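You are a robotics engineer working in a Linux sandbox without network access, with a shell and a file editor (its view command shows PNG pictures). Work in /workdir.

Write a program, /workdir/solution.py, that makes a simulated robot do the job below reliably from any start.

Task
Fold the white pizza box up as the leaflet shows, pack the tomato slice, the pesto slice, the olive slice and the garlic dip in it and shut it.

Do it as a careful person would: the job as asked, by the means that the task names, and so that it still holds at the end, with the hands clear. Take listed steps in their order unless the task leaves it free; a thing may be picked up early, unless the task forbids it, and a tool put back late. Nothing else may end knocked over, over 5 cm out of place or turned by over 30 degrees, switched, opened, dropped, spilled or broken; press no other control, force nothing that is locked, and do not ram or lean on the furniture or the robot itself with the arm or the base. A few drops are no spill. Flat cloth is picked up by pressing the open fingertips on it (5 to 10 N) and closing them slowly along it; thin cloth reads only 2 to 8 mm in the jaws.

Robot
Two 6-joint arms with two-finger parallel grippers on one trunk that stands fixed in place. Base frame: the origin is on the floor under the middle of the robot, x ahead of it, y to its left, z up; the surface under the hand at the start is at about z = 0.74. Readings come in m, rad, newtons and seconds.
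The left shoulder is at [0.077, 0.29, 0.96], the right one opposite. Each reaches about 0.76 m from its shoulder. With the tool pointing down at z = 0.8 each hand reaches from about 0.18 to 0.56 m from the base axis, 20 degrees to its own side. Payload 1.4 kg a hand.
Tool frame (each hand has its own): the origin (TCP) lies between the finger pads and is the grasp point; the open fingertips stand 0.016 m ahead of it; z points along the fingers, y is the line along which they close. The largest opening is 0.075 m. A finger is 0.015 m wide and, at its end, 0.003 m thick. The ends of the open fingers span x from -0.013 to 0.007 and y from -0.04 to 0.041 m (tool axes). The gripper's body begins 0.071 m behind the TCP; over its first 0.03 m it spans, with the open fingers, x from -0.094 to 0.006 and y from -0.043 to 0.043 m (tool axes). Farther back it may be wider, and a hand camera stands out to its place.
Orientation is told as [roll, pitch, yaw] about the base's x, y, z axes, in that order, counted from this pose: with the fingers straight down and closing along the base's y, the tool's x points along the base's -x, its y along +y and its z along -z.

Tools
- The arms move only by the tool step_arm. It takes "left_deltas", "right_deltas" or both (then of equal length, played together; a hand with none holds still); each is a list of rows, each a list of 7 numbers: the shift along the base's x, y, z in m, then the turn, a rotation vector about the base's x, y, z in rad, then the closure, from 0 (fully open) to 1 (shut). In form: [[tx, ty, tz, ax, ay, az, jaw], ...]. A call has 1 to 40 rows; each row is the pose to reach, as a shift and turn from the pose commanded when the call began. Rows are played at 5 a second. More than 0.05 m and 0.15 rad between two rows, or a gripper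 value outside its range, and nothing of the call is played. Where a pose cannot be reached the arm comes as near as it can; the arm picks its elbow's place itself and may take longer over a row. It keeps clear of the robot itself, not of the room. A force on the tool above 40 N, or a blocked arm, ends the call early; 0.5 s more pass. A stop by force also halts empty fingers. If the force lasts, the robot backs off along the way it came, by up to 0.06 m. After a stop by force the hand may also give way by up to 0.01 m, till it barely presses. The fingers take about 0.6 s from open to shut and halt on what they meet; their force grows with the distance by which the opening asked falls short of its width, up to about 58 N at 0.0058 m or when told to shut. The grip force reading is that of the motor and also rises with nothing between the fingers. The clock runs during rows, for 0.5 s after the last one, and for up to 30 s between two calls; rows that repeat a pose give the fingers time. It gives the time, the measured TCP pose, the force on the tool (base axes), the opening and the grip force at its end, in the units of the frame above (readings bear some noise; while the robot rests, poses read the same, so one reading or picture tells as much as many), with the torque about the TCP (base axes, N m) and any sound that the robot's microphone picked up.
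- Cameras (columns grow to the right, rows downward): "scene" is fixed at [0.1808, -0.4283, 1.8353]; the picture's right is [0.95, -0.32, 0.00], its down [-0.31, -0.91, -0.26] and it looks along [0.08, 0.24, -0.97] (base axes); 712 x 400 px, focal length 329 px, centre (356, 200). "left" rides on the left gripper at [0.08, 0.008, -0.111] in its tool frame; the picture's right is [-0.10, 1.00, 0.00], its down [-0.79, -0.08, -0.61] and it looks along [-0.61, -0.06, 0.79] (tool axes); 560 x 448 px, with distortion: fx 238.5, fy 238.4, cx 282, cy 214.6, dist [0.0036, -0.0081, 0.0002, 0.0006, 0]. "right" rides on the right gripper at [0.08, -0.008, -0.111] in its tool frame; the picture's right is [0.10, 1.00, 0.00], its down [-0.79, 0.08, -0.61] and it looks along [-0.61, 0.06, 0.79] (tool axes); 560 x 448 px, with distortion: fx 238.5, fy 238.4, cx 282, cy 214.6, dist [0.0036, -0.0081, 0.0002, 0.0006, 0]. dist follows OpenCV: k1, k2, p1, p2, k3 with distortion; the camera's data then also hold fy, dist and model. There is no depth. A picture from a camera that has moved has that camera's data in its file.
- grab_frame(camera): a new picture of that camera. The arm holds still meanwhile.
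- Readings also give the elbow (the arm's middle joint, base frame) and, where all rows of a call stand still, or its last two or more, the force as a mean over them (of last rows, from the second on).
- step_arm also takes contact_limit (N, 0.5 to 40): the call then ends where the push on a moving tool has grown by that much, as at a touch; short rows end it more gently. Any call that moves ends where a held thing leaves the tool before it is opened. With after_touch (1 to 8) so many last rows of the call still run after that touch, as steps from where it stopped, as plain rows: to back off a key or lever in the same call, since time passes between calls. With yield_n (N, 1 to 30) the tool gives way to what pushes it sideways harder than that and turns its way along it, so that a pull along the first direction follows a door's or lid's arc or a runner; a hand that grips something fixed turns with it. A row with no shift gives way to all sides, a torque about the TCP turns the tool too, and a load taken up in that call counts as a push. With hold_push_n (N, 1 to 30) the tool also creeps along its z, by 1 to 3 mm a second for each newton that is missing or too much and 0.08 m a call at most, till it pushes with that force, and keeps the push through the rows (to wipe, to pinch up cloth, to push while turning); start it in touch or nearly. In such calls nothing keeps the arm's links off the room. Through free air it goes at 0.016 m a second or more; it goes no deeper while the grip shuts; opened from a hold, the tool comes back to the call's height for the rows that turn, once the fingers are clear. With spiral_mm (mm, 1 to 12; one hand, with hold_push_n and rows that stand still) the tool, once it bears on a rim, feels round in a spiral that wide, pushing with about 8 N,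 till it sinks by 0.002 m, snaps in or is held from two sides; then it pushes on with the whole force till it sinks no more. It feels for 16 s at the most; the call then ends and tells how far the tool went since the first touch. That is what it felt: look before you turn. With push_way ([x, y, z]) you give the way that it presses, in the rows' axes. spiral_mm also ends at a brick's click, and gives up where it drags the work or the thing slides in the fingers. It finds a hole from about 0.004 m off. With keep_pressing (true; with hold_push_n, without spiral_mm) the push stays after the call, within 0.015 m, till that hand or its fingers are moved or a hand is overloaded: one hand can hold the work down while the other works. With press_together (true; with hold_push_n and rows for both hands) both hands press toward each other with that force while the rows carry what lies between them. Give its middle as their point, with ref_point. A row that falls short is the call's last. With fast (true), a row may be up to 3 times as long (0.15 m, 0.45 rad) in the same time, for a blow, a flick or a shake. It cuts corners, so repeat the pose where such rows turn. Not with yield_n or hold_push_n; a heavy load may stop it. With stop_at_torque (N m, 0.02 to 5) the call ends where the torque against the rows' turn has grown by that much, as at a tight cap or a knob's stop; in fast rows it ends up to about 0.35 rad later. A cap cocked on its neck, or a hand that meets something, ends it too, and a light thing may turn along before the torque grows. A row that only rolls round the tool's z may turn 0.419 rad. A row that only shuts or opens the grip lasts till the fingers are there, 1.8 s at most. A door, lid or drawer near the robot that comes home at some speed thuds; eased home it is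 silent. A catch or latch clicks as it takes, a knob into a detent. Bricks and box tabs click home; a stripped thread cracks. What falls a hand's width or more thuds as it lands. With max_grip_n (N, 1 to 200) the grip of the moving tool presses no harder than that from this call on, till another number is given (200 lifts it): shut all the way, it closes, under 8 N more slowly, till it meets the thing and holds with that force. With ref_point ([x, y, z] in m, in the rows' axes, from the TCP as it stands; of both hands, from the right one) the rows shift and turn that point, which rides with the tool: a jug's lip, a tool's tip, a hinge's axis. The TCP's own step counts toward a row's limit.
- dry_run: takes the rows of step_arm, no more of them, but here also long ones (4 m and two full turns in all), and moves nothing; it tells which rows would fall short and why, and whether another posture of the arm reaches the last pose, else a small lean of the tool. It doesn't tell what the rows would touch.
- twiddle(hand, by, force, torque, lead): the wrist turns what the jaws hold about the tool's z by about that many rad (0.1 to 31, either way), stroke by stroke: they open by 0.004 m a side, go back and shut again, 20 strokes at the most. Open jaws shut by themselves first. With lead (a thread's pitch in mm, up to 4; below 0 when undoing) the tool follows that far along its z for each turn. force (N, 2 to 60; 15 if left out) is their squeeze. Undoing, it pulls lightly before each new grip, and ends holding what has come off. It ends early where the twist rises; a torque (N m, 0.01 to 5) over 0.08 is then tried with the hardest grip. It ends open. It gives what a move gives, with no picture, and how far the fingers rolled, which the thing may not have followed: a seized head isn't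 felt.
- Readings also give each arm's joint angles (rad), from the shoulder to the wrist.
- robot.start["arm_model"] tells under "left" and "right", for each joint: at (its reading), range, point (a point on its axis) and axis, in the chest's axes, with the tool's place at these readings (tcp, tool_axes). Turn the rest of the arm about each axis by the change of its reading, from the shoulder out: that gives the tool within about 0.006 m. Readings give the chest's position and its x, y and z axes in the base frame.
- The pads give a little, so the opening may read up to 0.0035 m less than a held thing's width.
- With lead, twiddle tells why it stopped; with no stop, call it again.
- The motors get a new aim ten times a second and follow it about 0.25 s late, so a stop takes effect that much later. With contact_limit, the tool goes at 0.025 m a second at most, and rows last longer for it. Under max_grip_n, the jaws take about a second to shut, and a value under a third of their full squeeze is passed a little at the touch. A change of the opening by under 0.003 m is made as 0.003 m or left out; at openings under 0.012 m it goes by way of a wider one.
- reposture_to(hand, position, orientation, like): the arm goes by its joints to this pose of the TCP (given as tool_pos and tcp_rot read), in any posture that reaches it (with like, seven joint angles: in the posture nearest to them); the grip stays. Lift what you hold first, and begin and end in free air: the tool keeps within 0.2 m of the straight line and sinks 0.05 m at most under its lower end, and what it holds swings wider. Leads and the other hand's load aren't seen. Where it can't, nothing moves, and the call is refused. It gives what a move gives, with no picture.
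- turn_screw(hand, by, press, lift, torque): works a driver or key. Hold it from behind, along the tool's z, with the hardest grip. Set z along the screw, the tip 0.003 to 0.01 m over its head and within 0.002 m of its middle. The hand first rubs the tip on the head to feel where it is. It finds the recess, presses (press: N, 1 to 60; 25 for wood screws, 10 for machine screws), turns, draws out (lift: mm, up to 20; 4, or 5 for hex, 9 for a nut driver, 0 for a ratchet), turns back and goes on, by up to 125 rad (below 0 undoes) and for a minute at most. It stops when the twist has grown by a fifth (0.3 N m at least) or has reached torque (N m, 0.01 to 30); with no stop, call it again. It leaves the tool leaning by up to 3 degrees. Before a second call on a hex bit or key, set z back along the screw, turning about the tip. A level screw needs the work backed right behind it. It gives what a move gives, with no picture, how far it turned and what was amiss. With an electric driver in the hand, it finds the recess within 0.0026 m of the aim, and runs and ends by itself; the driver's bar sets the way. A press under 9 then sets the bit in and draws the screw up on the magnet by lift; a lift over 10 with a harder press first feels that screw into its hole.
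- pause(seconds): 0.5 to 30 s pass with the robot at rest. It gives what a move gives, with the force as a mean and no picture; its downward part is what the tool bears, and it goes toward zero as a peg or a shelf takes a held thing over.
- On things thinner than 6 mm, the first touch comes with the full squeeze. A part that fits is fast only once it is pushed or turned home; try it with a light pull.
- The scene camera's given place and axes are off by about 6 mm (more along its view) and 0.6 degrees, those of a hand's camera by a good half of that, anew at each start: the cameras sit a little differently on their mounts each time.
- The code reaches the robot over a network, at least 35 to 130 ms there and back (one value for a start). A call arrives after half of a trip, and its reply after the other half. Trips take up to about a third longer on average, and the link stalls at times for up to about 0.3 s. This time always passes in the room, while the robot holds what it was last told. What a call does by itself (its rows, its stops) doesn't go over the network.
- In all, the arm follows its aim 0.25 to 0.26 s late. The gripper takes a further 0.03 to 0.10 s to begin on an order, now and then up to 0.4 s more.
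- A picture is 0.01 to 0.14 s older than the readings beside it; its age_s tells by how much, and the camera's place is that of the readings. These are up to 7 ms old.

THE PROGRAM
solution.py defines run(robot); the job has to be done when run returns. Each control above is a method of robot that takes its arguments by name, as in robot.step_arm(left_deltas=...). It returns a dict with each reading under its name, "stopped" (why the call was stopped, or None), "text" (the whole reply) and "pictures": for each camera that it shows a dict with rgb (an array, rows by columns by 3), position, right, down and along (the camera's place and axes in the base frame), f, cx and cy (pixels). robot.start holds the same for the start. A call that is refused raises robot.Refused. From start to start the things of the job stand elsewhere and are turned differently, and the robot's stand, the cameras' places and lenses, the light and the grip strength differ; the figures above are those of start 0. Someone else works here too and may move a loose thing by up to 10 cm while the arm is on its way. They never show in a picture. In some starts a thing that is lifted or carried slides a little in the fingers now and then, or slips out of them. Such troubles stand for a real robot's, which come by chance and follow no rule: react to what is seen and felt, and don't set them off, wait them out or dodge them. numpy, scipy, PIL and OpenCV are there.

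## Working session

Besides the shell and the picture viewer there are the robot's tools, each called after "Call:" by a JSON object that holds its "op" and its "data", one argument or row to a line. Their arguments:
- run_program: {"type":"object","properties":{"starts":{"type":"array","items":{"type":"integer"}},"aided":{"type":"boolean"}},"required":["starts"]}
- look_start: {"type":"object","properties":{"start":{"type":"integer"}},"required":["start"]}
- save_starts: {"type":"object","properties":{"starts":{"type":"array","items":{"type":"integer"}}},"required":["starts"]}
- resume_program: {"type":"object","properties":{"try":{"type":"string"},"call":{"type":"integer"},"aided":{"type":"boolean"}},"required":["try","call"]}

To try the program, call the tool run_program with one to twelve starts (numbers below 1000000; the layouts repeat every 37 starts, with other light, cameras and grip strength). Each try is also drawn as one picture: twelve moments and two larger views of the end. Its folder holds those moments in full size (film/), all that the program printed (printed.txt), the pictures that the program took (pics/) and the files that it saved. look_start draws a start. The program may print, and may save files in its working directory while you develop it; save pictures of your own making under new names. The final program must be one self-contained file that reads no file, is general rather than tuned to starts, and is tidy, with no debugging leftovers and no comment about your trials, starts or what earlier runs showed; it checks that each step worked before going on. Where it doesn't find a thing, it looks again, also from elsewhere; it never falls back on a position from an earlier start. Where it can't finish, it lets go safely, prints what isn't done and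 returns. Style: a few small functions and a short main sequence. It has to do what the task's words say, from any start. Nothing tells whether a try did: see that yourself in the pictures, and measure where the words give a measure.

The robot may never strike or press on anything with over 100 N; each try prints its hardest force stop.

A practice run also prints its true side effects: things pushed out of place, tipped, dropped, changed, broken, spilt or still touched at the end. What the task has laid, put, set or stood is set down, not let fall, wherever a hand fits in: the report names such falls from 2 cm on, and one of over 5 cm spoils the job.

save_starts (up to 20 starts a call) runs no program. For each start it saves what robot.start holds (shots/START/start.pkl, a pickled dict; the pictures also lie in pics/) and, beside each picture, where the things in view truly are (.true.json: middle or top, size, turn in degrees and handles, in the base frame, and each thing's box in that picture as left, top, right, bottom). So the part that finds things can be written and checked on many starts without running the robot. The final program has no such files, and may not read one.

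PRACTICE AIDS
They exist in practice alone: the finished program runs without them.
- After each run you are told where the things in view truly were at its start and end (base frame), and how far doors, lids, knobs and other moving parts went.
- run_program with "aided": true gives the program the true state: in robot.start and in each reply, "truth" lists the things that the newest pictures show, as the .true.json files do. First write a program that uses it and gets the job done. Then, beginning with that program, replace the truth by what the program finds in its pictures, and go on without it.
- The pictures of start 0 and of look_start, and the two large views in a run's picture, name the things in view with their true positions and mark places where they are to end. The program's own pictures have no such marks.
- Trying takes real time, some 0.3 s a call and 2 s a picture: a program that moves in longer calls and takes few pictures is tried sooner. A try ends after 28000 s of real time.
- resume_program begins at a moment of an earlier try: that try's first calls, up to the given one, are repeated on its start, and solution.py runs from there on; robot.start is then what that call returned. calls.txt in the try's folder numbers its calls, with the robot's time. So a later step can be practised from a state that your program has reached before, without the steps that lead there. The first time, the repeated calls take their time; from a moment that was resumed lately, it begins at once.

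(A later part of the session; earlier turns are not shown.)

```bash
cd /workdir; ls; wc -l src/*.py; cat src/a_arm.py
```

```text
__pycache__
base.py
cal1.py
cal2.py
cal3.py
cal4.py
dev.py
e1.py
e2.py
e3.py
e4.py
e5.py
e6.py
e7.py
e8.py
e9.py
flat.py
geo0.py
kin.py
lay.py
mk.sh
mont.py
mount.py
ov.py
p.sh
pics
prim.py
rect.py
runs
shots
solution.py
src
st1.py
start0
t1.py
t2.py
t3.py
t4.py
t5.py
t6.py
t7.py
t8.py
v
x1.py
x2.py
  195 src/a_arm.py
  107 src/b_box.py
  223 src/c_see.py
   36 src/d_find.py
  148 src/e_job.py
  142 src/f_fold.py
   71 src/y_dev.py
  922 total
"""Folds the pizza box, packs the three slices and the dip, and shuts the lid.

Lengths are in mm, angles in degrees unless named otherwise, forces in N.
The box frame has its origin under the middle of the floor panel, Y toward the
front wall and X to the side that is farther from the robot.
"""
from collections import namedtuple

import cv2
import numpy as np
from scipy.ndimage import map_coordinates
from scipy.spatial.transform import Rotation

X, Y, Z = np.eye(3)
TABLE = 740.0
HANDS = ("left", "right")
DOWN = np.diag([-1.0, 1.0, -1.0])


class Failed(Exception):
    """A step cannot be finished."""


def spin(vector):
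    """Rotation matrix of a rotation vector in rad."""
    return cv2.Rodrigues(np.asarray(vector, float))[0]


def turn(axis, degrees):
    return spin(np.multiply(axis, np.radians(degrees)))


def between(start, end):
    """Rotation vector in rad that takes one orientation to another."""
    return Rotation.from_matrix(end @ start.T).as_rotvec()


def sin(degrees):
    return np.sin(np.radians(degrees))


def cos(degrees):
    return np.cos(np.radians(degrees))


def unit(vector):
    return vector / (np.linalg.norm(vector, axis=-1, keepdims=True) + 1e-12)


# ---------------------------------------------------------------- the arms

SHOULDER = {"left": np.array([60.0, 300, 960]), "right": np.array([60.0, -300, 960])}
UPPER, FORE, WRIST, ELBOW_BEND = 264.0, 252.2, 74.0, 0.2403
WRIST_TO_TCP = np.array([44.0, 0, 166.3])
JOINT_LIMIT = np.array([2.5, 2.059, 3.054, 1.536, 1.536, 2.059])
STIFFNESS = np.array([360, 360, 360, 14, 14, 10]) * 1e3      # of the joints, N mm per rad
FLEX = np.array([0, 0.5, 1.2, 9, 9, 0]) * 1e-6               # bending the motors do not read, rad per N mm
TIP, OPEN = 15.5, 75.0

# A place for the hand: tool point `at` is at `point` and pushes on what it touches with `push`.
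Aim = namedtuple("Aim", "point rot gap at push", defaults=(OPEN, (0, 0, TIP), (0, 0, 0)))


def joints(hand, pos, rot):
    """Joint angles in rad for a TCP pose, and how far (rad) they keep from their limits."""
    wrist = pos - rot @ WRIST_TO_TCP - SHOULDER[hand]
    azimuth = np.arctan2(wrist[1], wrist[0])
    local = spin(-azimuth * Z) @ rot
    pitch = np.arctan2(local[0, 2], local[2, 2]) % (2 * np.pi)
    side = np.arcsin(np.clip(local[1, 2], -1, 1))
    rest = (spin(pitch * Y) @ spin(-side * X)).T @ local
    out = np.hypot(*wrist[:2]) - 20 - WRIST * np.sin(pitch)
    up = wrist[2] - WRIST * np.cos(pitch)
    span = np.hypot(out, up)
    elbow = np.arccos(np.clip((span ** 2 - UPPER ** 2 - FORE ** 2) / (2 * UPPER * FORE), -1, 1))
    lift = np.arctan2(out, up) - np.arctan2(FORE * np.sin(elbow), UPPER + FORE * np.cos(elbow))
    q = np.array([azimuth, lift, elbow + ELBOW_BEND, pitch - lift - elbow - ELBOW_BEND, side,
                  np.arctan2(rest[1, 0], rest[0, 0])])
    return q, min((UPPER + FORE - span) / 100, *(JOINT_LIMIT - abs(q)))


def links(hand, q):
    """TCP pose, and a point on each joint's axis and its direction."""
    base = spin(q[0] * Z)
    shoulder = SHOULDER[hand] + base @ (20 * X)
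    elbow = shoulder + base @ spin(q[1] * Y) @ (UPPER * Z)
    knuckle = elbow + base @ spin((q[1] + q[2] - ELBOW_BEND) * Y) @ (FORE * Z)
    pitched = base @ spin(q[1:4].sum() * Y)
    wrist = knuckle + pitched @ (WRIST * Z)
    rot = pitched @ spin(-q[4] * X) @ spin(q[5] * Z)
    points = np.array([SHOULDER[hand], shoulder, elbow, knuckle, wrist, wrist])
    axes = np.array([Z, base @ Y, base @ Y, base @ Y, -pitched @ X, rot @ Z])
    return wrist + rot @ WRIST_TO_TCP, rot, points, axes


def torques(hand, q, point=(0, 0, 0), force=(0, 0, 0)):
    """Joint torques in N mm from the arm's weight, and from a force on the tool."""
    _, rot, points, axes = links(hand, q)

    def moments(place, load):
        return np.sum(np.cross(place - points, load) * axes, axis=1)

    masses = ((2, 1.5, points[1:3].mean(0)), (3, 1.5, points[2:4].mean(0)), (4, 0.4, points[4]),
              (5, 0.8, points[4] + rot @ (10, 0, 80)))
    weight = sum(moments(place, -9.8 * mass * Z) * (np.arange(6) < upto) for upto, mass, place in masses)
    return weight, moments(point, force)


def true_pose(hand, q, fault):
    """Where the TCP is when the motors read q; fault holds joint offsets, base tilt and a shift."""
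    pos, rot, _, _ = links(hand, q + fault[:6] + FLEX * torques(hand, q)[0])
    tilt = spin(fault[6:9])
    return SHOULDER[hand] + tilt @ (pos - SHOULDER[hand]) + fault[9:12], tilt @ rot


def read_pose(reply, hand):
    return (np.multiply(reply[hand + "_tool_pos"], 1000),
            Rotation.from_euler("xyz", reply[hand + "_tcp_rot"]).as_matrix() @ DOWN)


class Arm:
    """Moves one hand to true places, allowing for its faults and for the give of its joints."""

    def __init__(self, robot, hand, fault):
        self.robot, self.hand, self.fault = robot, hand, fault
        self.reply = robot.start
        self.ordered = read_pose(robot.start, hand)
        self.ordered_gap = OPEN
        self.trim = np.zeros(3)      # what a close look showed the tool to be off by, here

    @property
    def gap(self):
        return self.reply[self.hand + "_finger_gap"] * 1000

    @property
    def force(self):
        return np.array(self.reply[self.hand + "_force"])

    def where(self, at=(0, 0, TIP)):
        """True place of a tool point, and the tool's orientation."""
        pos, rot = true_pose(self.hand, joints(self.hand, *read_pose(self.reply, self.hand))[0], self.fault)
        return pos + self.trim + rot @ at, rot

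    def order_for(self, aim):
        """Joint angles to order for an aim, their margin to the arm's limits, and the angles that will be read."""
        tilt = spin(-self.fault[6:9])
        pos = aim.point - aim.rot @ aim.at - self.fault[9:12] - self.trim
        q, margin = joints(self.hand, SHOULDER[self.hand] + tilt @ (pos - SHOULDER[self.hand]), tilt @ aim.rot)
        weight, load = torques(self.hand, q, aim.point, aim.push)
        read = q - self.fault[:6] - FLEX * (weight - load)
        order = read + load / STIFFNESS
        return order, min(margin, *(JOINT_LIMIT - abs(order)), order[2] - ELBOW_BEND - 0.1), read

    def miss(self, aim):
        """How far the tool point lies from its aim."""
        (pos, rot), (due, due_rot, _, _) = read_pose(self.reply, self.hand), links(self.hand, self.order_for(aim)[2])
        return pos - due + (rot - due_rot) @ aim.at

    def margin(self, aims):
        return min(self.order_for(aim)[1] for aim in aims)

    def poses_to(self, start, q, speed):
        """Poses from start to the joint angles q: straight, or by the joints where the turn is large."""
        end, q0 = links(self.hand, q)[:2], joints(self.hand, *start)[0]
        shift, swing = end[0] - start[0], between(start[1], end[1])
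        if abs(q - q0)[[0, 4, 5]].max() > 0.6:
            count = int(max(abs(q - q0).sum() / 0.145, np.linalg.norm(shift) / 30)) + 1
            return [links(self.hand, q0 + (q - q0) * (i + 1) / count)[:2] for i in range(count)]
        count = int(max(np.linalg.norm(shift) * 5 / speed, np.linalg.norm(swing) / min(0.14, speed / 700))) + 1
        return [(start[0] + shift * (i + 1) / count, spin(swing * (i + 1) / count) @ start[1]) for i in range(count)]

    def move(self, aims, speed=220, wait=0.0, **options):
        """Goes through the aims at speed mm/s and rests wait seconds; False if it was stopped."""
        steps = [(self.ordered, self.ordered_gap)]
        for aim in aims:
            q, margin, _ = self.order_for(aim)
            if margin < 0:
                raise Failed(f"the {self.hand} arm does not reach {np.round(aim.point)}")
            poses = self.poses_to(steps[-1][0], q, speed)
            steps += zip(poses, np.linspace(steps[-1][1], aim.gap, len(poses) + 1)[1:])
        steps = steps[1:] + steps[-1:] * round(wait * 5)
        return all(self.play(steps[i:i + 40], options) for i in range(0, len(steps), 40))

    def play(self, steps, options):
        start = self.ordered
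        rows = [np.r_[(pos - start[0]) / 1000, between(start[1], rot), np.clip(1 - gap / OPEN, 0, 1)].tolist()
                for (pos, rot), gap in steps]
        self.reply = self.robot.step_arm(**{self.hand + "_deltas": rows}, **options)
        self.ordered, self.ordered_gap = steps[-1]
        short = "out of reach" in self.reply["text"]
        if short or self.reply["stopped"]:
            self.ordered = read_pose(self.reply, self.hand)
        if short:
            raise Failed(f"the {self.hand} arm falls short of its aim")
        return not self.reply["stopped"]
```

```bash
cd /workdir; cat src/b_box.py src/c_see.py
```

```text
# ---------------------------------------------------------------- the blank

CARD = 3.0
# A panel hangs on its parent by a crease through `hinge`; flat, it extends from there along `out`.
Panel = namedtuple("Panel", "parent hinge out corners")


def whole(half):
    return half + [(-x, y) for x, y in half[::-1]]


def blank():
    panels = {
        "floor": Panel(None, (0, 0), (0, 1), whole([(91.5, 96.5), (91.5, -96.5)])),
        "front wall": Panel("floor", (0, 96.5), (0, 1), whole([(93, 149.5), (93, 96.5)])),
        "wall top": Panel("front wall", (0, 149.5), (0, 1), whole([(88.5, 156.5), (88.5, 149.5)])),
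        "inner wall": Panel("wall top", (0, 156.5), (0, 1), whole([(85, 207), (88, 156.5)])),
        "back wall": Panel("floor", (0, -96.5), (0, -1), whole([(91.5, -96.5), (91.5, -149.5)])),
        "lid": Panel("back wall", (0, -149.5), (0, -1), whole([(87, -149.5), (87, -333)])),
        "flap": Panel("lid", (0, -333), (0, -1), whole([(82, -333), (70, -378)])),
    }
    ear = [(94.5, 93), (94.5, 152), (131, 152), (143, 134), (143, 93)]
    wing = [(87, -155), (95, -157), (104, -163), (113, -173), (122, -185), (132, -204), (132, -309), (87, -326)]
    for name, s in (("far", 1), ("near", -1)):
        side = name + " side"
        panels[side] = Panel("floor", (91.5 * s, 0), (s, 0), [(x * s, y) for x, y in
                                                              ((91.5, 93), (145, 93), (145, -93), (91.5, -93))])
        panels[name + " wing"] = Panel("lid", (87 * s, -250), (s, 0), [(x * s, y) for x, y in wing])
        for end, e in (("front", 1), ("back", -1)):
            panels[f"{name} {end} ear"] = Panel(side, (118 * s, 93 * e), (0, e), [(x * s, y * e) for x, y in ear])
    return {name: p._replace(corners=np.float32(p.corners)) for name, p in panels.items()}


PANELS = blank()
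NAMES = list(PANELS)


def panel_edges():
    """Points round each panel: its number, the panel creased to it there (or -1), flat place and outward direction."""
    found = []
    slots = [np.float32([(s - 18.3, 87.3), (s + 18.3, 87.3), (s + 18.3, 91.7), (s - 18.3, 91.7)]) for s in (-50.4, 50.4)]
    shapes = [(i, p.corners, 1) for i, p in enumerate(PANELS.values())] + [(0, slot, -1) for slot in slots]
    for number, corners, sense in shapes:
        for a, b in zip(corners, np.roll(corners, -1, 0)):
            out = unit(b - a)[::-1] * (1, -1) * sense * np.sign(cv2.contourArea(corners, True))
            count = max(1, int(np.linalg.norm(b - a) / 6))
            for point in a + np.outer((np.arange(count) + 0.5) / count, b - a):
                partner = max(i if i != number and cv2.pointPolygonTest(p.corners, tuple(point + 0.5 * out), False) >= 0
                              else -1 for i, p in enumerate(PANELS.values()))
                beyond = 1.0 if partner >= 0 else 2.5 * (point[1] > 206.9 and 34 < abs(point[0]) < 66)
                found.append((number, partner, *(point + beyond * out), 0, *out, 0))
    found = np.array(found)
    return found[:, 0].astype(int), found[:, 1].astype(int), found[:, 2:5], found[:, 5:]


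EDGE_PANEL, EDGE_PARTNER, EDGE_POINT, EDGE_OUT = panel_edges()


def lineage(name):
    return [] if name is None else [name] + lineage(PANELS[name].parent)


CARRIES = np.array([[other in lineage(name) for other in NAMES] for name in NAMES])


def panel_frames(place, angles):
    """Origin and axes of each panel's flat coordinates, for the box at (x, y, yaw) with these crease angles."""
    frames = {None: (np.array([place[0], place[1], TABLE + CARD / 2]), turn(Z, place[2]))}
    for (name, panel), angle in zip(PANELS.items(), angles):
        origin, axes = frames[panel.parent]
        hinge, fold = np.r_[panel.hinge, 0], turn(np.cross([*panel.out, 0], Z), angle)
        frames[name] = origin + axes @ (hinge - fold @ hinge), axes @ fold
    return np.array([frames[n][0] for n in NAMES]), np.array([frames[n][1] for n in NAMES])


def hidden(points, eye, origins, axes):
    """Which points lie behind a panel, seen from the eye."""
    covered = np.zeros(len(points), bool)
    for panel, origin, frame in zip(PANELS.values(), origins, axes):
        far, near = (points - origin) @ frame, (eye - origin) @ frame
        cross = far + (near - far) * (far[:, 2] / (far[:, 2] - near[2] + 1e-9))[:, None]
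        sides = np.roll(panel.corners, -1, 0) - panel.corners
        arms = cross[:, None, :2] - panel.corners
        wind = sides[:, 0] * arms[..., 1] - sides[:, 1] * arms[..., 0]
        covered |= (far[:, 2] * near[2] < 0) & ((wind > 0).all(1) | (wind < 0).all(1))
    return covered


def hand_points(gap):
    """Points on the gripper and its camera, in the tool frame."""
    points = [(x, y, z) for x in np.linspace(-94, 6, 5) for y in (-45, 0, 45) for z in (-71, -101)]
    points += [(x, y, z) for x in (-73, -44, -15, 30) for y in (-25, 25) for z in (-130, -180)]
    points += [(x, y, z) for x in (65, 100) for y in (-22, 22) for z in (-105, -135)]
    for z, back, thick in ((0, -20, 7), (-22, -40, 13), (-39, -60, 19), (-54, -94, 24)):
        points += [(x, s * (gap / 2 + thick), z) for x in (back, back / 2, 6) for s in (1, -1)]
    return np.array(points, float)


def distance_to(points, panel, origin, frame):
    """Distances of points from a panel's middle plane, within its outline."""
    local = (points - origin) @ frame
    outward = unit(np.roll(panel.corners, -1, 0) - panel.corners)[:, ::-1] * (1, -1)
    outward = outward * np.sign(cv2.contourArea(panel.corners, True))
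    beyond = np.sum((local[:, None, :2] - panel.corners) * outward, -1).max(1)
    return np.hypot(np.maximum(beyond, 0), local[:, 2])


# ---------------------------------------------------------------- seeing

PLACE, ANGLES, SLACK = slice(0, 3), slice(3, 18), slice(18, 24)
MOUNT = {"scene": slice(24, 30), "left": slice(30, 36), "right": slice(36, 42)}
FAULT = {"left": slice(42, 54), "right": slice(54, 66)}
FINGER = np.array([(-51.7, 39.5, -39.6), (-9.8, 37.7, 9.6), (3.5, 38.9, 16.3), (3.5, 41.9, 16.8), (3.5, 46.4, -10.4),
                   (3.5, 64.5, -52.8)])                     # outline of an open finger, tool frame


def told_pose(picture):
    axes = np.array([picture["right"], picture["down"], picture["along"]]).T
    return np.multiply(picture["position"], 1000), Rotation.from_matrix(axes).as_matrix()


def project(picture, eye, axes, points):
    local = (points - eye) @ axes
    flat = local[..., :2] / np.maximum(local[..., 2:], 1)
    k1, k2 = picture.get("dist", (0, 0))[:2]
    r2 = np.minimum((flat ** 2).sum(-1, keepdims=True), 3)
    return flat * (1 + k1 * r2 + k2 * r2 ** 2) * picture["f"] + (picture["cx"] - 0.5, picture["cy"] - 0.5)


def peak(before, top, after):
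    """Offset of a parabola's vertex from the middle of three samples."""
    return np.clip(0.5 * (before - after) / (before - 2 * top + after - 1e-6), -1, 1)


def slopes(function, state, indices):
    base, steps = function(state), np.eye(len(state))[indices] * 1e-4
    table = np.zeros((len(base), len(state)))
    table[:, indices] = np.transpose([function(state + step) - base for step in steps]) / 1e-4
    return table


def find_edges(image, pixels, normals, reach):
    """How far along each normal white card gives way to something brown or dark, and whether it does."""
    steps = np.arange(-reach - 3.5, reach + 3.6, 0.5)
    line = pixels[:, None] + normals[:, None] * steps[:, None]
    red, blue = (map_coordinates(image[..., c], [line[..., 1], line[..., 0]], order=1, mode="nearest") for c in (0, 2))
    warm = (red - blue) / (red + 20)
    fall = blue[:, 4:-8] - blue[:, 8:-4]
    ends = (np.maximum(warm[:, 12:], warm[:, 9:-3]) - warm[:, :-12] > 0.11) | (blue[:, 9:-3] < 0.72 * blue[:, :-12])
    ends &= warm[:, 1:-11] < 0.3
    strength = np.minimum(fall / (blue[:, 2:-10] + 30), 0.3) * ends * (1 - 0.4 * abs(steps[6:-6]) / reach)
    rows, best = np.arange(len(line)), strength.argmax(1)
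    found = strength[rows, best] > 0.08
    for _ in range(4):
        best = np.clip(best, 1, fall.shape[1] - 2)
        around = [fall[rows, best + k] for k in (-1, 0, 1)]
        offset = steps[6 + best] + 0.5 * peak(*around)
        best = best + np.argmax(around, 0) - 1
    return offset, found


class Sight:
    """Keeps track of the box's place and creases, and of the faults of arms and cameras (a Kalman filter)."""

    def __init__(self, robot):
        self.robot = robot
        self.state, spread = np.zeros(66), np.zeros(66)
        spread[PLACE], spread[ANGLES], spread[MOUNT["scene"]] = (40, 40, 5), 0.2, [8] * 3 + [0.012] * 3
        self.mount, self.lens = {}, {}
        for hand in HANDS:
            spread[MOUNT[hand]] = [3.5] * 3 + [0.006] * 3
            spread[FAULT[hand]] = [0.015] * 3 + [0.03] * 3 + [0.01] * 3 + [1.5] * 3
            self.state[FAULT[hand]][7] = -0.02
        self.cover = np.diag(spread ** 2)

    def angle(self, name):
        return self.state[ANGLES][NAMES.index(name)]

    def expect(self, name, angle, spread):
        """A crease was worked on: it should now stand near this angle."""
        index = ANGLES.start + NAMES.index(name)
        self.state[index], self.cover[index], self.cover[:, index] = angle, 0, 0
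        self.cover[index, index] = spread ** 2

    def loosen(self, shift, twist):
        self.cover[PLACE, PLACE] += np.diag([shift, shift, twist]) ** 2

    def camera(self, name, picture, state):
        """True place and axes of the camera that took a picture."""
        eye, axes = told_pose(picture)
        error, slack = state[MOUNT[name]], state[SLACK]
        if name == "scene":
            return eye + error[:3], spin(error[3:]) @ axes
        offset, facing = self.mount[name]
        rot = axes @ facing.T
        pos, rot = true_pose(name, joints(name, eye - rot @ offset, rot)[0], state[FAULT[name]])
        return pos + rot @ (offset + error[:3]) + slack[:3], spin(slack[3:]) @ rot @ spin(error[3:]) @ facing

    def correct(self, state, table, misses, weights):
        """The state and covariance that agree best with the belief and with these measurements."""
        gain = np.linalg.solve(np.eye(66) + self.cover @ (table.T * weights) @ table, self.cover)
        return self.state + gain @ (table.T * weights) @ (misses + table @ (state - self.state)), (gain + gain.T) / 2

    def learn_mount(self, hand, picture):
        """Finds how the hand's camera sits, from where the open fingertips show."""
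        offset, facing = self.mount[hand]
        light = picture["rgb"].max(2).astype(np.float32)

        def outlines(state):
            error = state[MOUNT[hand]]
            return np.array([project(picture, offset + error[:3], spin(error[3:]) @ facing, FINGER * (1, s, 1))
                             for s in (1, -1)])

        misses = []
        for outline in outlines(self.state):
            x, y = np.round(outline[2]).astype(int) - (16, 8)
            shape = cv2.fillPoly(np.ones((256, 256), np.float32), [np.int32((outline - (x, y) + 0.5) * 8)], 0)
            window = light[y - 25:y + 57, x - 25:x + 57]
            match = cv2.matchTemplate(np.minimum(window, 0.5 * (np.median(window) + window.min())),
                                      cv2.resize(shape, (32, 32), interpolation=cv2.INTER_AREA), cv2.TM_CCOEFF_NORMED)
            v, u = np.add(np.unravel_index(match[1:-1, 1:-1].argmax(), (49, 49)), 1)
            if match[v, u] < 0.8:
                return
            misses += [u - 25 + peak(*match[v, u - 1:u + 2]), v - 25 + peak(*match[v - 1:v + 2, u])]
        table = slopes(lambda state: outlines(state)[:, 2].ravel(), self.state, np.r_[MOUNT[hand]])
        self.state[:], self.cover = self.correct(self.state, table, np.array(misses), np.full(4, 1.0))

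    def clear_view(self, name, picture):
        """Mask of the picture without its border and without the open gripper."""
        clear = np.zeros(picture["rgb"].shape[:2], np.uint8)
        clear[4:-4, 4:-4] = 1
        if name in HANDS:
            offset, facing = self.mount[name]
            finger = np.vstack([FINGER, (-94, 45, -54), (5, 45, -71), (5, 64, -63)])
            body = np.array([(x, y, z) for x in (-94, 8) for y in (-47, 47) for z in (-69, -120)])
            for part in (finger, finger * (1, -1, 1), body):
                pixels = project(picture, offset + self.state[MOUNT[name]][:3], facing, part)
                hull = cv2.convexHull(np.int32(np.clip(pixels, -2000, 2000)))
                cv2.polylines(cv2.fillConvexPoly(clear, hull, 0), [hull], True, 0, 9)
        return clear

    def edges(self, shot, eye, axes, state):
        """The card's edges that should show: their numbers, places, pixels, and outward normals in the picture."""
        origins, frames = panel_frames(state[PLACE], state[ANGLES])
        frame = frames[EDGE_PANEL]
        points = origins[EDGE_PANEL] + np.einsum("nij,nj->ni", frame, EDGE_POINT)
        out, face, sight = np.einsum("nij,nj->ni", frame, EDGE_OUT), frame[:, :, 2], unit(eye - points)
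        facing, partner = np.sum(sight * face, 1), np.sum(sight * frames[EDGE_PARTNER, :, 2], 1)
        points = points + face * np.sign(facing)[:, None] * CARD / 2
        pixels = project(shot, eye, axes, points)
        normals = unit(project(shot, eye, axes, points + np.cross(face, out)) - pixels)[:, ::-1] * (1, -1)
        normals *= np.sign(np.sum(normals * (project(shot, eye, axes, points + out) - pixels), 1))[:, None]
        shown = ((map_coordinates(shot["clear"], pixels.T[::-1], order=0) > 0) & ((points - eye) @ axes[:, 2] > 40)
                 & (abs(facing) > 0.15) & ((EDGE_PARTNER < 0) | (facing * partner < 0)))
        shown[shown] = ~hidden((points - 2 * out)[shown], eye, origins, frames)
        return np.flatnonzero(shown), points[shown], pixels[shown], normals[shown], origins, frames

    def settle(self, name, shot, state, reaches, ignored=()):
        """Draws the model's edges onto those in the picture."""
        def pose(guess):
            place, axes = self.camera(name, shot, guess)
            return np.r_[place, between(first, axes)]

        first = self.camera(name, shot, state)[1]
        camera_slopes = slopes(pose, state, np.r_[SLACK, MOUNT[name], FAULT.get(name, slice(0, 0))])
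        for reach in reaches:
            eye, axes = self.camera(name, shot, state)
            numbers, points, pixels, normals, origins, frames = self.edges(shot, eye, axes, state)
            misses, found = find_edges(shot["smooth"], pixels, normals, reach)
            carried = CARRIES[EDGE_PANEL[numbers]]
            found &= ~carried[:, list(ignored)].any(1)
            pull = np.stack([np.sum((project(shot, eye, axes, points + 0.1 * e) - pixels) * normals, 1) * 10
                             for e in (X, Y, Z)], 1)
            table = -np.c_[pull, np.cross(points - eye, pull)] @ camera_slopes
            table[:, PLACE] = np.c_[pull[:, :2], np.radians(np.cross(points - origins[0], pull)[:, 2])]
            for i, panel in list(enumerate(PANELS.values()))[1:]:
                moment = np.cross(points - origins[i] - frames[i] @ [*panel.hinge, 0], pull)
                table[:, ANGLES.start + i] = np.radians(moment @ frames[i] @ np.cross([*panel.out, 0], Z)) * carried[:, i]
            start = state
            for scale in np.maximum(reach / np.array([2, 3, 5, 7]), 0.6):
                left = misses - table @ (state - start)
                state, cover = self.correct(state, table, left, found / (1 + (left / scale) ** 2) ** 1.5 / (2.5 * scale) ** 2)
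        return state, cover, numbers, found & (abs(left) < 1.2)

    def agreement(self, name, shot, state):
        """How many of the model's edge points the picture bears out."""
        _, _, pixels, normals, _, _ = self.edges(shot, *self.camera(name, shot, state), state)
        misses, found = find_edges(shot["smooth"], pixels, normals, 4)
        return np.sum(found * np.exp(-misses ** 2 / 8) - 0.2)

    def fit(self, name, pictures, slack=1.2):
        """Updates the belief from pictures of one camera; gives the numbers of the edges in view and which were met."""
        shots = [dict(picture, clear=self.clear_view(name, picture),
                      smooth=cv2.GaussianBlur(picture["rgb"].astype(np.float32), (0, 0), 0.7)) for picture in pictures]
        unsure = np.flatnonzero(np.diag(self.cover)[ANGLES] > 4 ** 2)
        self.new_slack(slack)
        states = np.array([self.settle(name, shot, self.state, (30, 20, 12, 8, 5, 3), unsure)[0] for shot in shots])
        for index in np.tile(ANGLES.start + unsure, 1 + (len(unsure) > 1)):
            spread = self.cover[index, index] ** 0.5

            def merit(off):
                states[:, index] = self.state[index] + off
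                return sum(self.agreement(name, *pair) for pair in zip(shots, states)) - (off / spread) ** 2
            merit(max(np.arange(-3.5 * spread, 3.5 * spread, 2.5), key=merit))
        found = []
        for shot, state in zip(shots, states):
            self.new_slack(slack)
            self.state[:], self.cover, *edges = self.settle(name, shot, state, (5, 3, 2))
            found.append(edges)
        return np.hstack(found)

    def new_slack(self, slack):
        self.state[SLACK], self.cover[SLACK], self.cover[:, SLACK] = 0, 0, 0
        self.cover[SLACK, SLACK] = np.diag([slack] * 3 + [0.005] * 3) ** 2

    def telling(self, lens, eye, axes, names):
        """For each named crease and some wrong angles of it: how many edge points a picture would show elsewhere."""
        numbers, points, pixels, normals, origins, frames = self.edges(lens, eye, axes, self.state)
        rays = points + 3 * np.einsum("nij,nj->ni", frames[EDGE_PANEL[numbers]], EDGE_OUT[numbers]) - eye
        worth = 1 - 0.7 * hidden(eye + rays * (TABLE - eye[2]) / rays[:, 2:], eye, origins, frames)
        counts = []
        for name in names:
            origin, frame = origins[NAMES.index(name)], frames[NAMES.index(name)]
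            pivot, axis = origin + frame @ [*PANELS[name].hinge, 0], frame @ np.cross([*PANELS[name].out, 0], Z)
            for off in (-25, -7, 7, 25):
                moved = project(lens, eye, axes, pivot + (points - pivot) @ turn(axis, -off)) - pixels
                counts.append(np.minimum(np.sum(moved * normals, 1) ** 2 / 25, 1) @ (worth * CARRIES[EDGE_PANEL[numbers], NAMES.index(name)]))
        return np.array(counts + [worth @ (abs(normals[:, k]) > 0.7) / 3 for k in (0, 1)])
```

```bash
cd /workdir; cat src/d_find.py src/e_job.py
```

```text
def top_view(picture, eye, axes, corner, size, cell, height=TABLE):
    """The picture laid onto a level plane (rows along x, columns along y), and where it has something to show."""
    grid = np.stack([*np.mgrid[:size[0], :size[1]] * cell + np.reshape(corner, (2, 1, 1)), np.full(size, height)], -1)
    pixels = project(picture, eye, axes, grid).astype(np.float32)
    inside = ((pixels > 0) & (pixels < np.subtract(picture["rgb"].shape[1::-1], 1))).all(-1)
    view = cv2.remap(picture["rgb"], pixels, None, cv2.INTER_LINEAR).astype(np.float32)
    return view, inside & ((grid - eye) @ axes[:, 2] > 40)


def stencil(shapes, yaw, half, cell):
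    """Flat shapes turned by yaw, drawn about the middle of a square top view."""
    mask = np.zeros((2 * half + 1, 2 * half + 1), np.uint8)
    for corners in shapes:
        cells = (corners @ turn(Z, yaw)[:2, :2].T / cell + half)[:, ::-1]
        cv2.fillPoly(mask, [np.int32(np.round(cells * 16))], 1, shift=4)
    return mask.astype(np.float32)


def find_blank(picture, eye, axes):
    """How well the flat blank is matched in a picture (up to 2), and its place."""
    corner, cell = np.array([0, -900]), 6
    view, inside = top_view(picture, eye, axes, corner, (160, 260), cell)
    warm = (view[..., 0] - view[..., 2]) / (view[..., 0] + 20)
    card = inside & (warm < 0.22) & (view[..., 2] > 0.55 * np.percentile(view[..., 2][inside], 97))
    look = np.float32(card) - (inside & (warm > 0.28))
    best = (-1, None)
    for yaw in range(-60, 61, 3):
        shape = cv2.dilate(stencil([p.corners for p in PANELS.values()], yaw, 72, cell), None)
        rim = cv2.dilate(shape, None, iterations=4) - shape
        shape = cv2.erode(shape, None)
        score = cv2.filter2D(look, -1, shape / shape.sum() - rim / rim.sum(), borderType=cv2.BORDER_CONSTANT)
        spot = np.unravel_index(score.argmax(), score.shape)
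        best = max(best, (score[spot], (*(corner + np.multiply(spot, cell)), yaw)), key=lambda found: found[0])
    return best


# ---------------------------------------------------------------- working at the box

REST = {"left": np.array([290.0, 330, 940]), "right": np.array([290.0, -400, 940])}
PLATE_FRONT, PLATE_BOTTOM = 170, 820      # the room that the robot keeps round the plate its arms stand on


def facing(heading, lean=(0, 0, 0)):
    """Tool orientation: the camera looks toward heading, the hand leans along the vector lean (degrees long)."""
    return spin(np.radians(np.cross(Z, lean))) @ turn(Z, heading) @ DOWN


class Job:
    """The robot's two arms, and what is known of the box."""

    def __init__(self, robot):
        self.robot, self.sight = robot, Sight(robot)
        self.arms = {hand: Arm(robot, hand, self.sight.state[FAULT[hand]]) for hand in HANDS}
        reply = robot.pause(seconds=0.5)
        for hand, arm in self.arms.items():
            arm.reply, arm.ordered = reply, read_pose(reply, hand)
            picture = self.grab(hand)
            (eye, axes), (pos, rot) = told_pose(picture), arm.ordered
            self.sight.mount[hand] = rot.T @ (eye - pos), rot.T @ axes
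            self.sight.lens[hand] = dict(picture, clear=self.sight.clear_view(hand, picture))

    def grab(self, camera):
        return self.robot.grab_frame(camera=camera)["pictures"][camera]

    @property
    def place(self):
        return self.sight.state[PLACE].copy()

    @property
    def yaw(self):
        return self.sight.state[2]

    def way(self, x, y, z=0):
        """A direction of the box frame in the base frame."""
        return turn(Z, self.yaw) @ (x, y, z)

    def at(self, x, y, z=0):
        """A point of the box frame in the base frame."""
        return np.r_[self.sight.state[:2], TABLE] + self.way(x, y, z)

    def snap(self, hand, aim):
        self.travel(hand, aim)
        return self.grab(hand)

    def views(self, hand, target):
        """Aims in reach and in free air from which the hand's camera sees target."""
        arm, bearing = self.arms[hand], np.degrees(np.arctan2(*(target - SHOULDER[hand])[1::-1]))
        aims = [view_of(target, bearing + swing, pitch, side, distance) for swing in (-90, -45, 0, 45, 90)
                for pitch in (-15, 5, 25, 45) for side in (-30, 0, 30) for distance in (250, 310)]
        return [aim for aim in aims if arm.margin([aim]) > 0.12 and self.room([aim]) > 35]

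    def look(self, hand, names=(), count=2):
        """Updates the belief from the views that tell most about the named creases."""
        origins, frames = panel_frames(self.sight.state[PLACE], self.sight.state[ANGLES])
        target = np.mean([origins[i] + frames[i] @ [*PANELS[NAMES[i]].corners.mean(0), 0]
                          for i in map(NAMES.index, names or ["floor"])], 0)
        aims = self.views(hand, target)
        told = np.array([self.sight.telling(self.sight.lens[hand], aim.point, aim.rot @ self.sight.mount[hand][1], names)
                         for aim in aims])
        known, pictures = 0, []
        for _ in range(count):
            best = np.argmin(np.sum(1 / (known + told + 2), 1))
            known = known + told[best]
            told[[np.linalg.norm(aim.point - aims[best].point) < 90 for aim in aims]] = 0
            pictures.append(self.snap(hand, aims[best]))
        return self.sight.fit(hand, pictures)

    def approach(self, hand, aim):
        """Travels to an aim close over the box, and sees there by how much the fingertips are off."""
        arm, picture = self.arms[hand], self.snap(hand, aim)
        self.sight.fit(hand, [picture], slack=4)
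        slack, eye = self.sight.state[SLACK], self.sight.camera(hand, picture, self.sight.state)[0]
        arm.trim = slack[:3] + np.cross(slack[3:], arm.where()[0] - eye)

    def travel(self, hand, aim):
        """Brings the hand through free air to an aim, by the lowest way that is clear of the box."""
        arm = self.arms[hand]
        arm.trim = np.zeros(3)
        here = Aim(*arm.where(), arm.ordered_gap)
        tip = aim.point + aim.rot @ np.subtract(here.at, aim.at)
        there = aim._replace(point=tip, at=here.at, push=here.push)

        def room(way):
            poses = [arm.ordered]
            for stop in way:
                poses += arm.poses_to(poses[-1], arm.order_for(stop)[0], 180)
            poses = [true_pose(hand, joints(hand, *pose)[0], arm.fault) for pose in poses]
            return self.room([Aim(*pose, max(here.gap, aim.gap), (0, 0, 0)) for pose in poses])

        def raised(stop, height):
            return stop._replace(point=np.r_[stop.point[:2], max(stop.point[2], TABLE + height)])

        ways = [[there]] + [[raised(here, height), raised(there, height), there] for height in (100, 150, 220, 300)]
        ways = [way for way in ways if arm.margin(way) > 0] or ways[:1]
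        enough = min(25, self.room([here]) - 2, self.room([there]) - 2)
        arm.move(max(ways, key=lambda way: min(room(way), enough)), wait=0.2)
        if np.linalg.norm(arm.miss(there)) > 3:
            print('(resync', arm.miss(there), end=') ')
            arm.ordered = read_pose(arm.reply, hand)
            arm.move([there], wait=0.2)

    def room(self, aims, besides=()):
        """Least distance of the hand, beyond its fingertips, from the table and from the box's panels."""
        points = np.vstack([aim.point + (hand_points(aim.gap) - aim.at) @ aim.rot.T for aim in aims])
        frames = zip(PANELS.items(), *panel_frames(self.sight.state[PLACE], self.sight.state[ANGLES]))
        plate = np.maximum(points[:, 0] - PLATE_FRONT, PLATE_BOTTOM - points[:, 2]).min()
        return min(points[:, 2].min() - TABLE, plate, *(distance_to(points, panel, origin, frame).min()
                                                        for (name, panel), origin, frame in frames if name not in besides))

    def rest(self, hand):
        self.travel(hand, Aim(REST[hand], facing(0)))


def view_of(target, heading, pitch, side, distance):
    """An aim from which a hand's camera sees target in the clear part of its picture."""
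    rot = facing(heading, turn(Z, heading) @ (-pitch, side, 0))
    return Aim(target - distance * rot @ unit(np.array([-0.3, 0, 1])), rot, at=(80, 0, -111))


def calibrate(job):
    """Finds the blank, then learns the faults of each arm from several views of it."""
    picture = job.grab("scene")
    score, job.sight.state[PLACE] = find_blank(picture, *told_pose(picture))
    job.sight.fit("scene", [picture])
    job.rest("left")
    for hand, spots in (("right", ((0, 60), (0, -120))), ("left", ((0, 150), (0, 100)))):
        arm, seen = job.arms[hand], 0
        for i, (swing, pitch, side) in enumerate(((0, 10, 0), (75, 0, 20), (-75, 10, -20), (0, 40, 0), (75, 25, -20), (-75, 30, 20))):
            target = job.at(*spots[i % 2])
            bearing = np.degrees(np.arctan2(*(target - SHOULDER[hand])[1::-1]))
            for lean in range(0, 60, 10):
                aim = view_of(target, bearing + swing, pitch, 0, 270)
                tilt = turn(turn(Z, bearing) @ Y, -lean) @ turn(turn(Z, bearing) @ X, side)
                aim = aim._replace(point=target + tilt @ (aim.point - target), rot=tilt @ aim.rot)
                if arm.margin([aim]) > 0.15 and (aim.point + aim.rot @ (-80, 0, 127))[2] > TABLE + 60:
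                    picture = job.snap(hand, aim)
                    job.sight.fit(hand, [picture])
                    if seen < 3:
                        job.sight.learn_mount(hand, picture)
                    seen += 1
                    break
        job.rest(hand)
```

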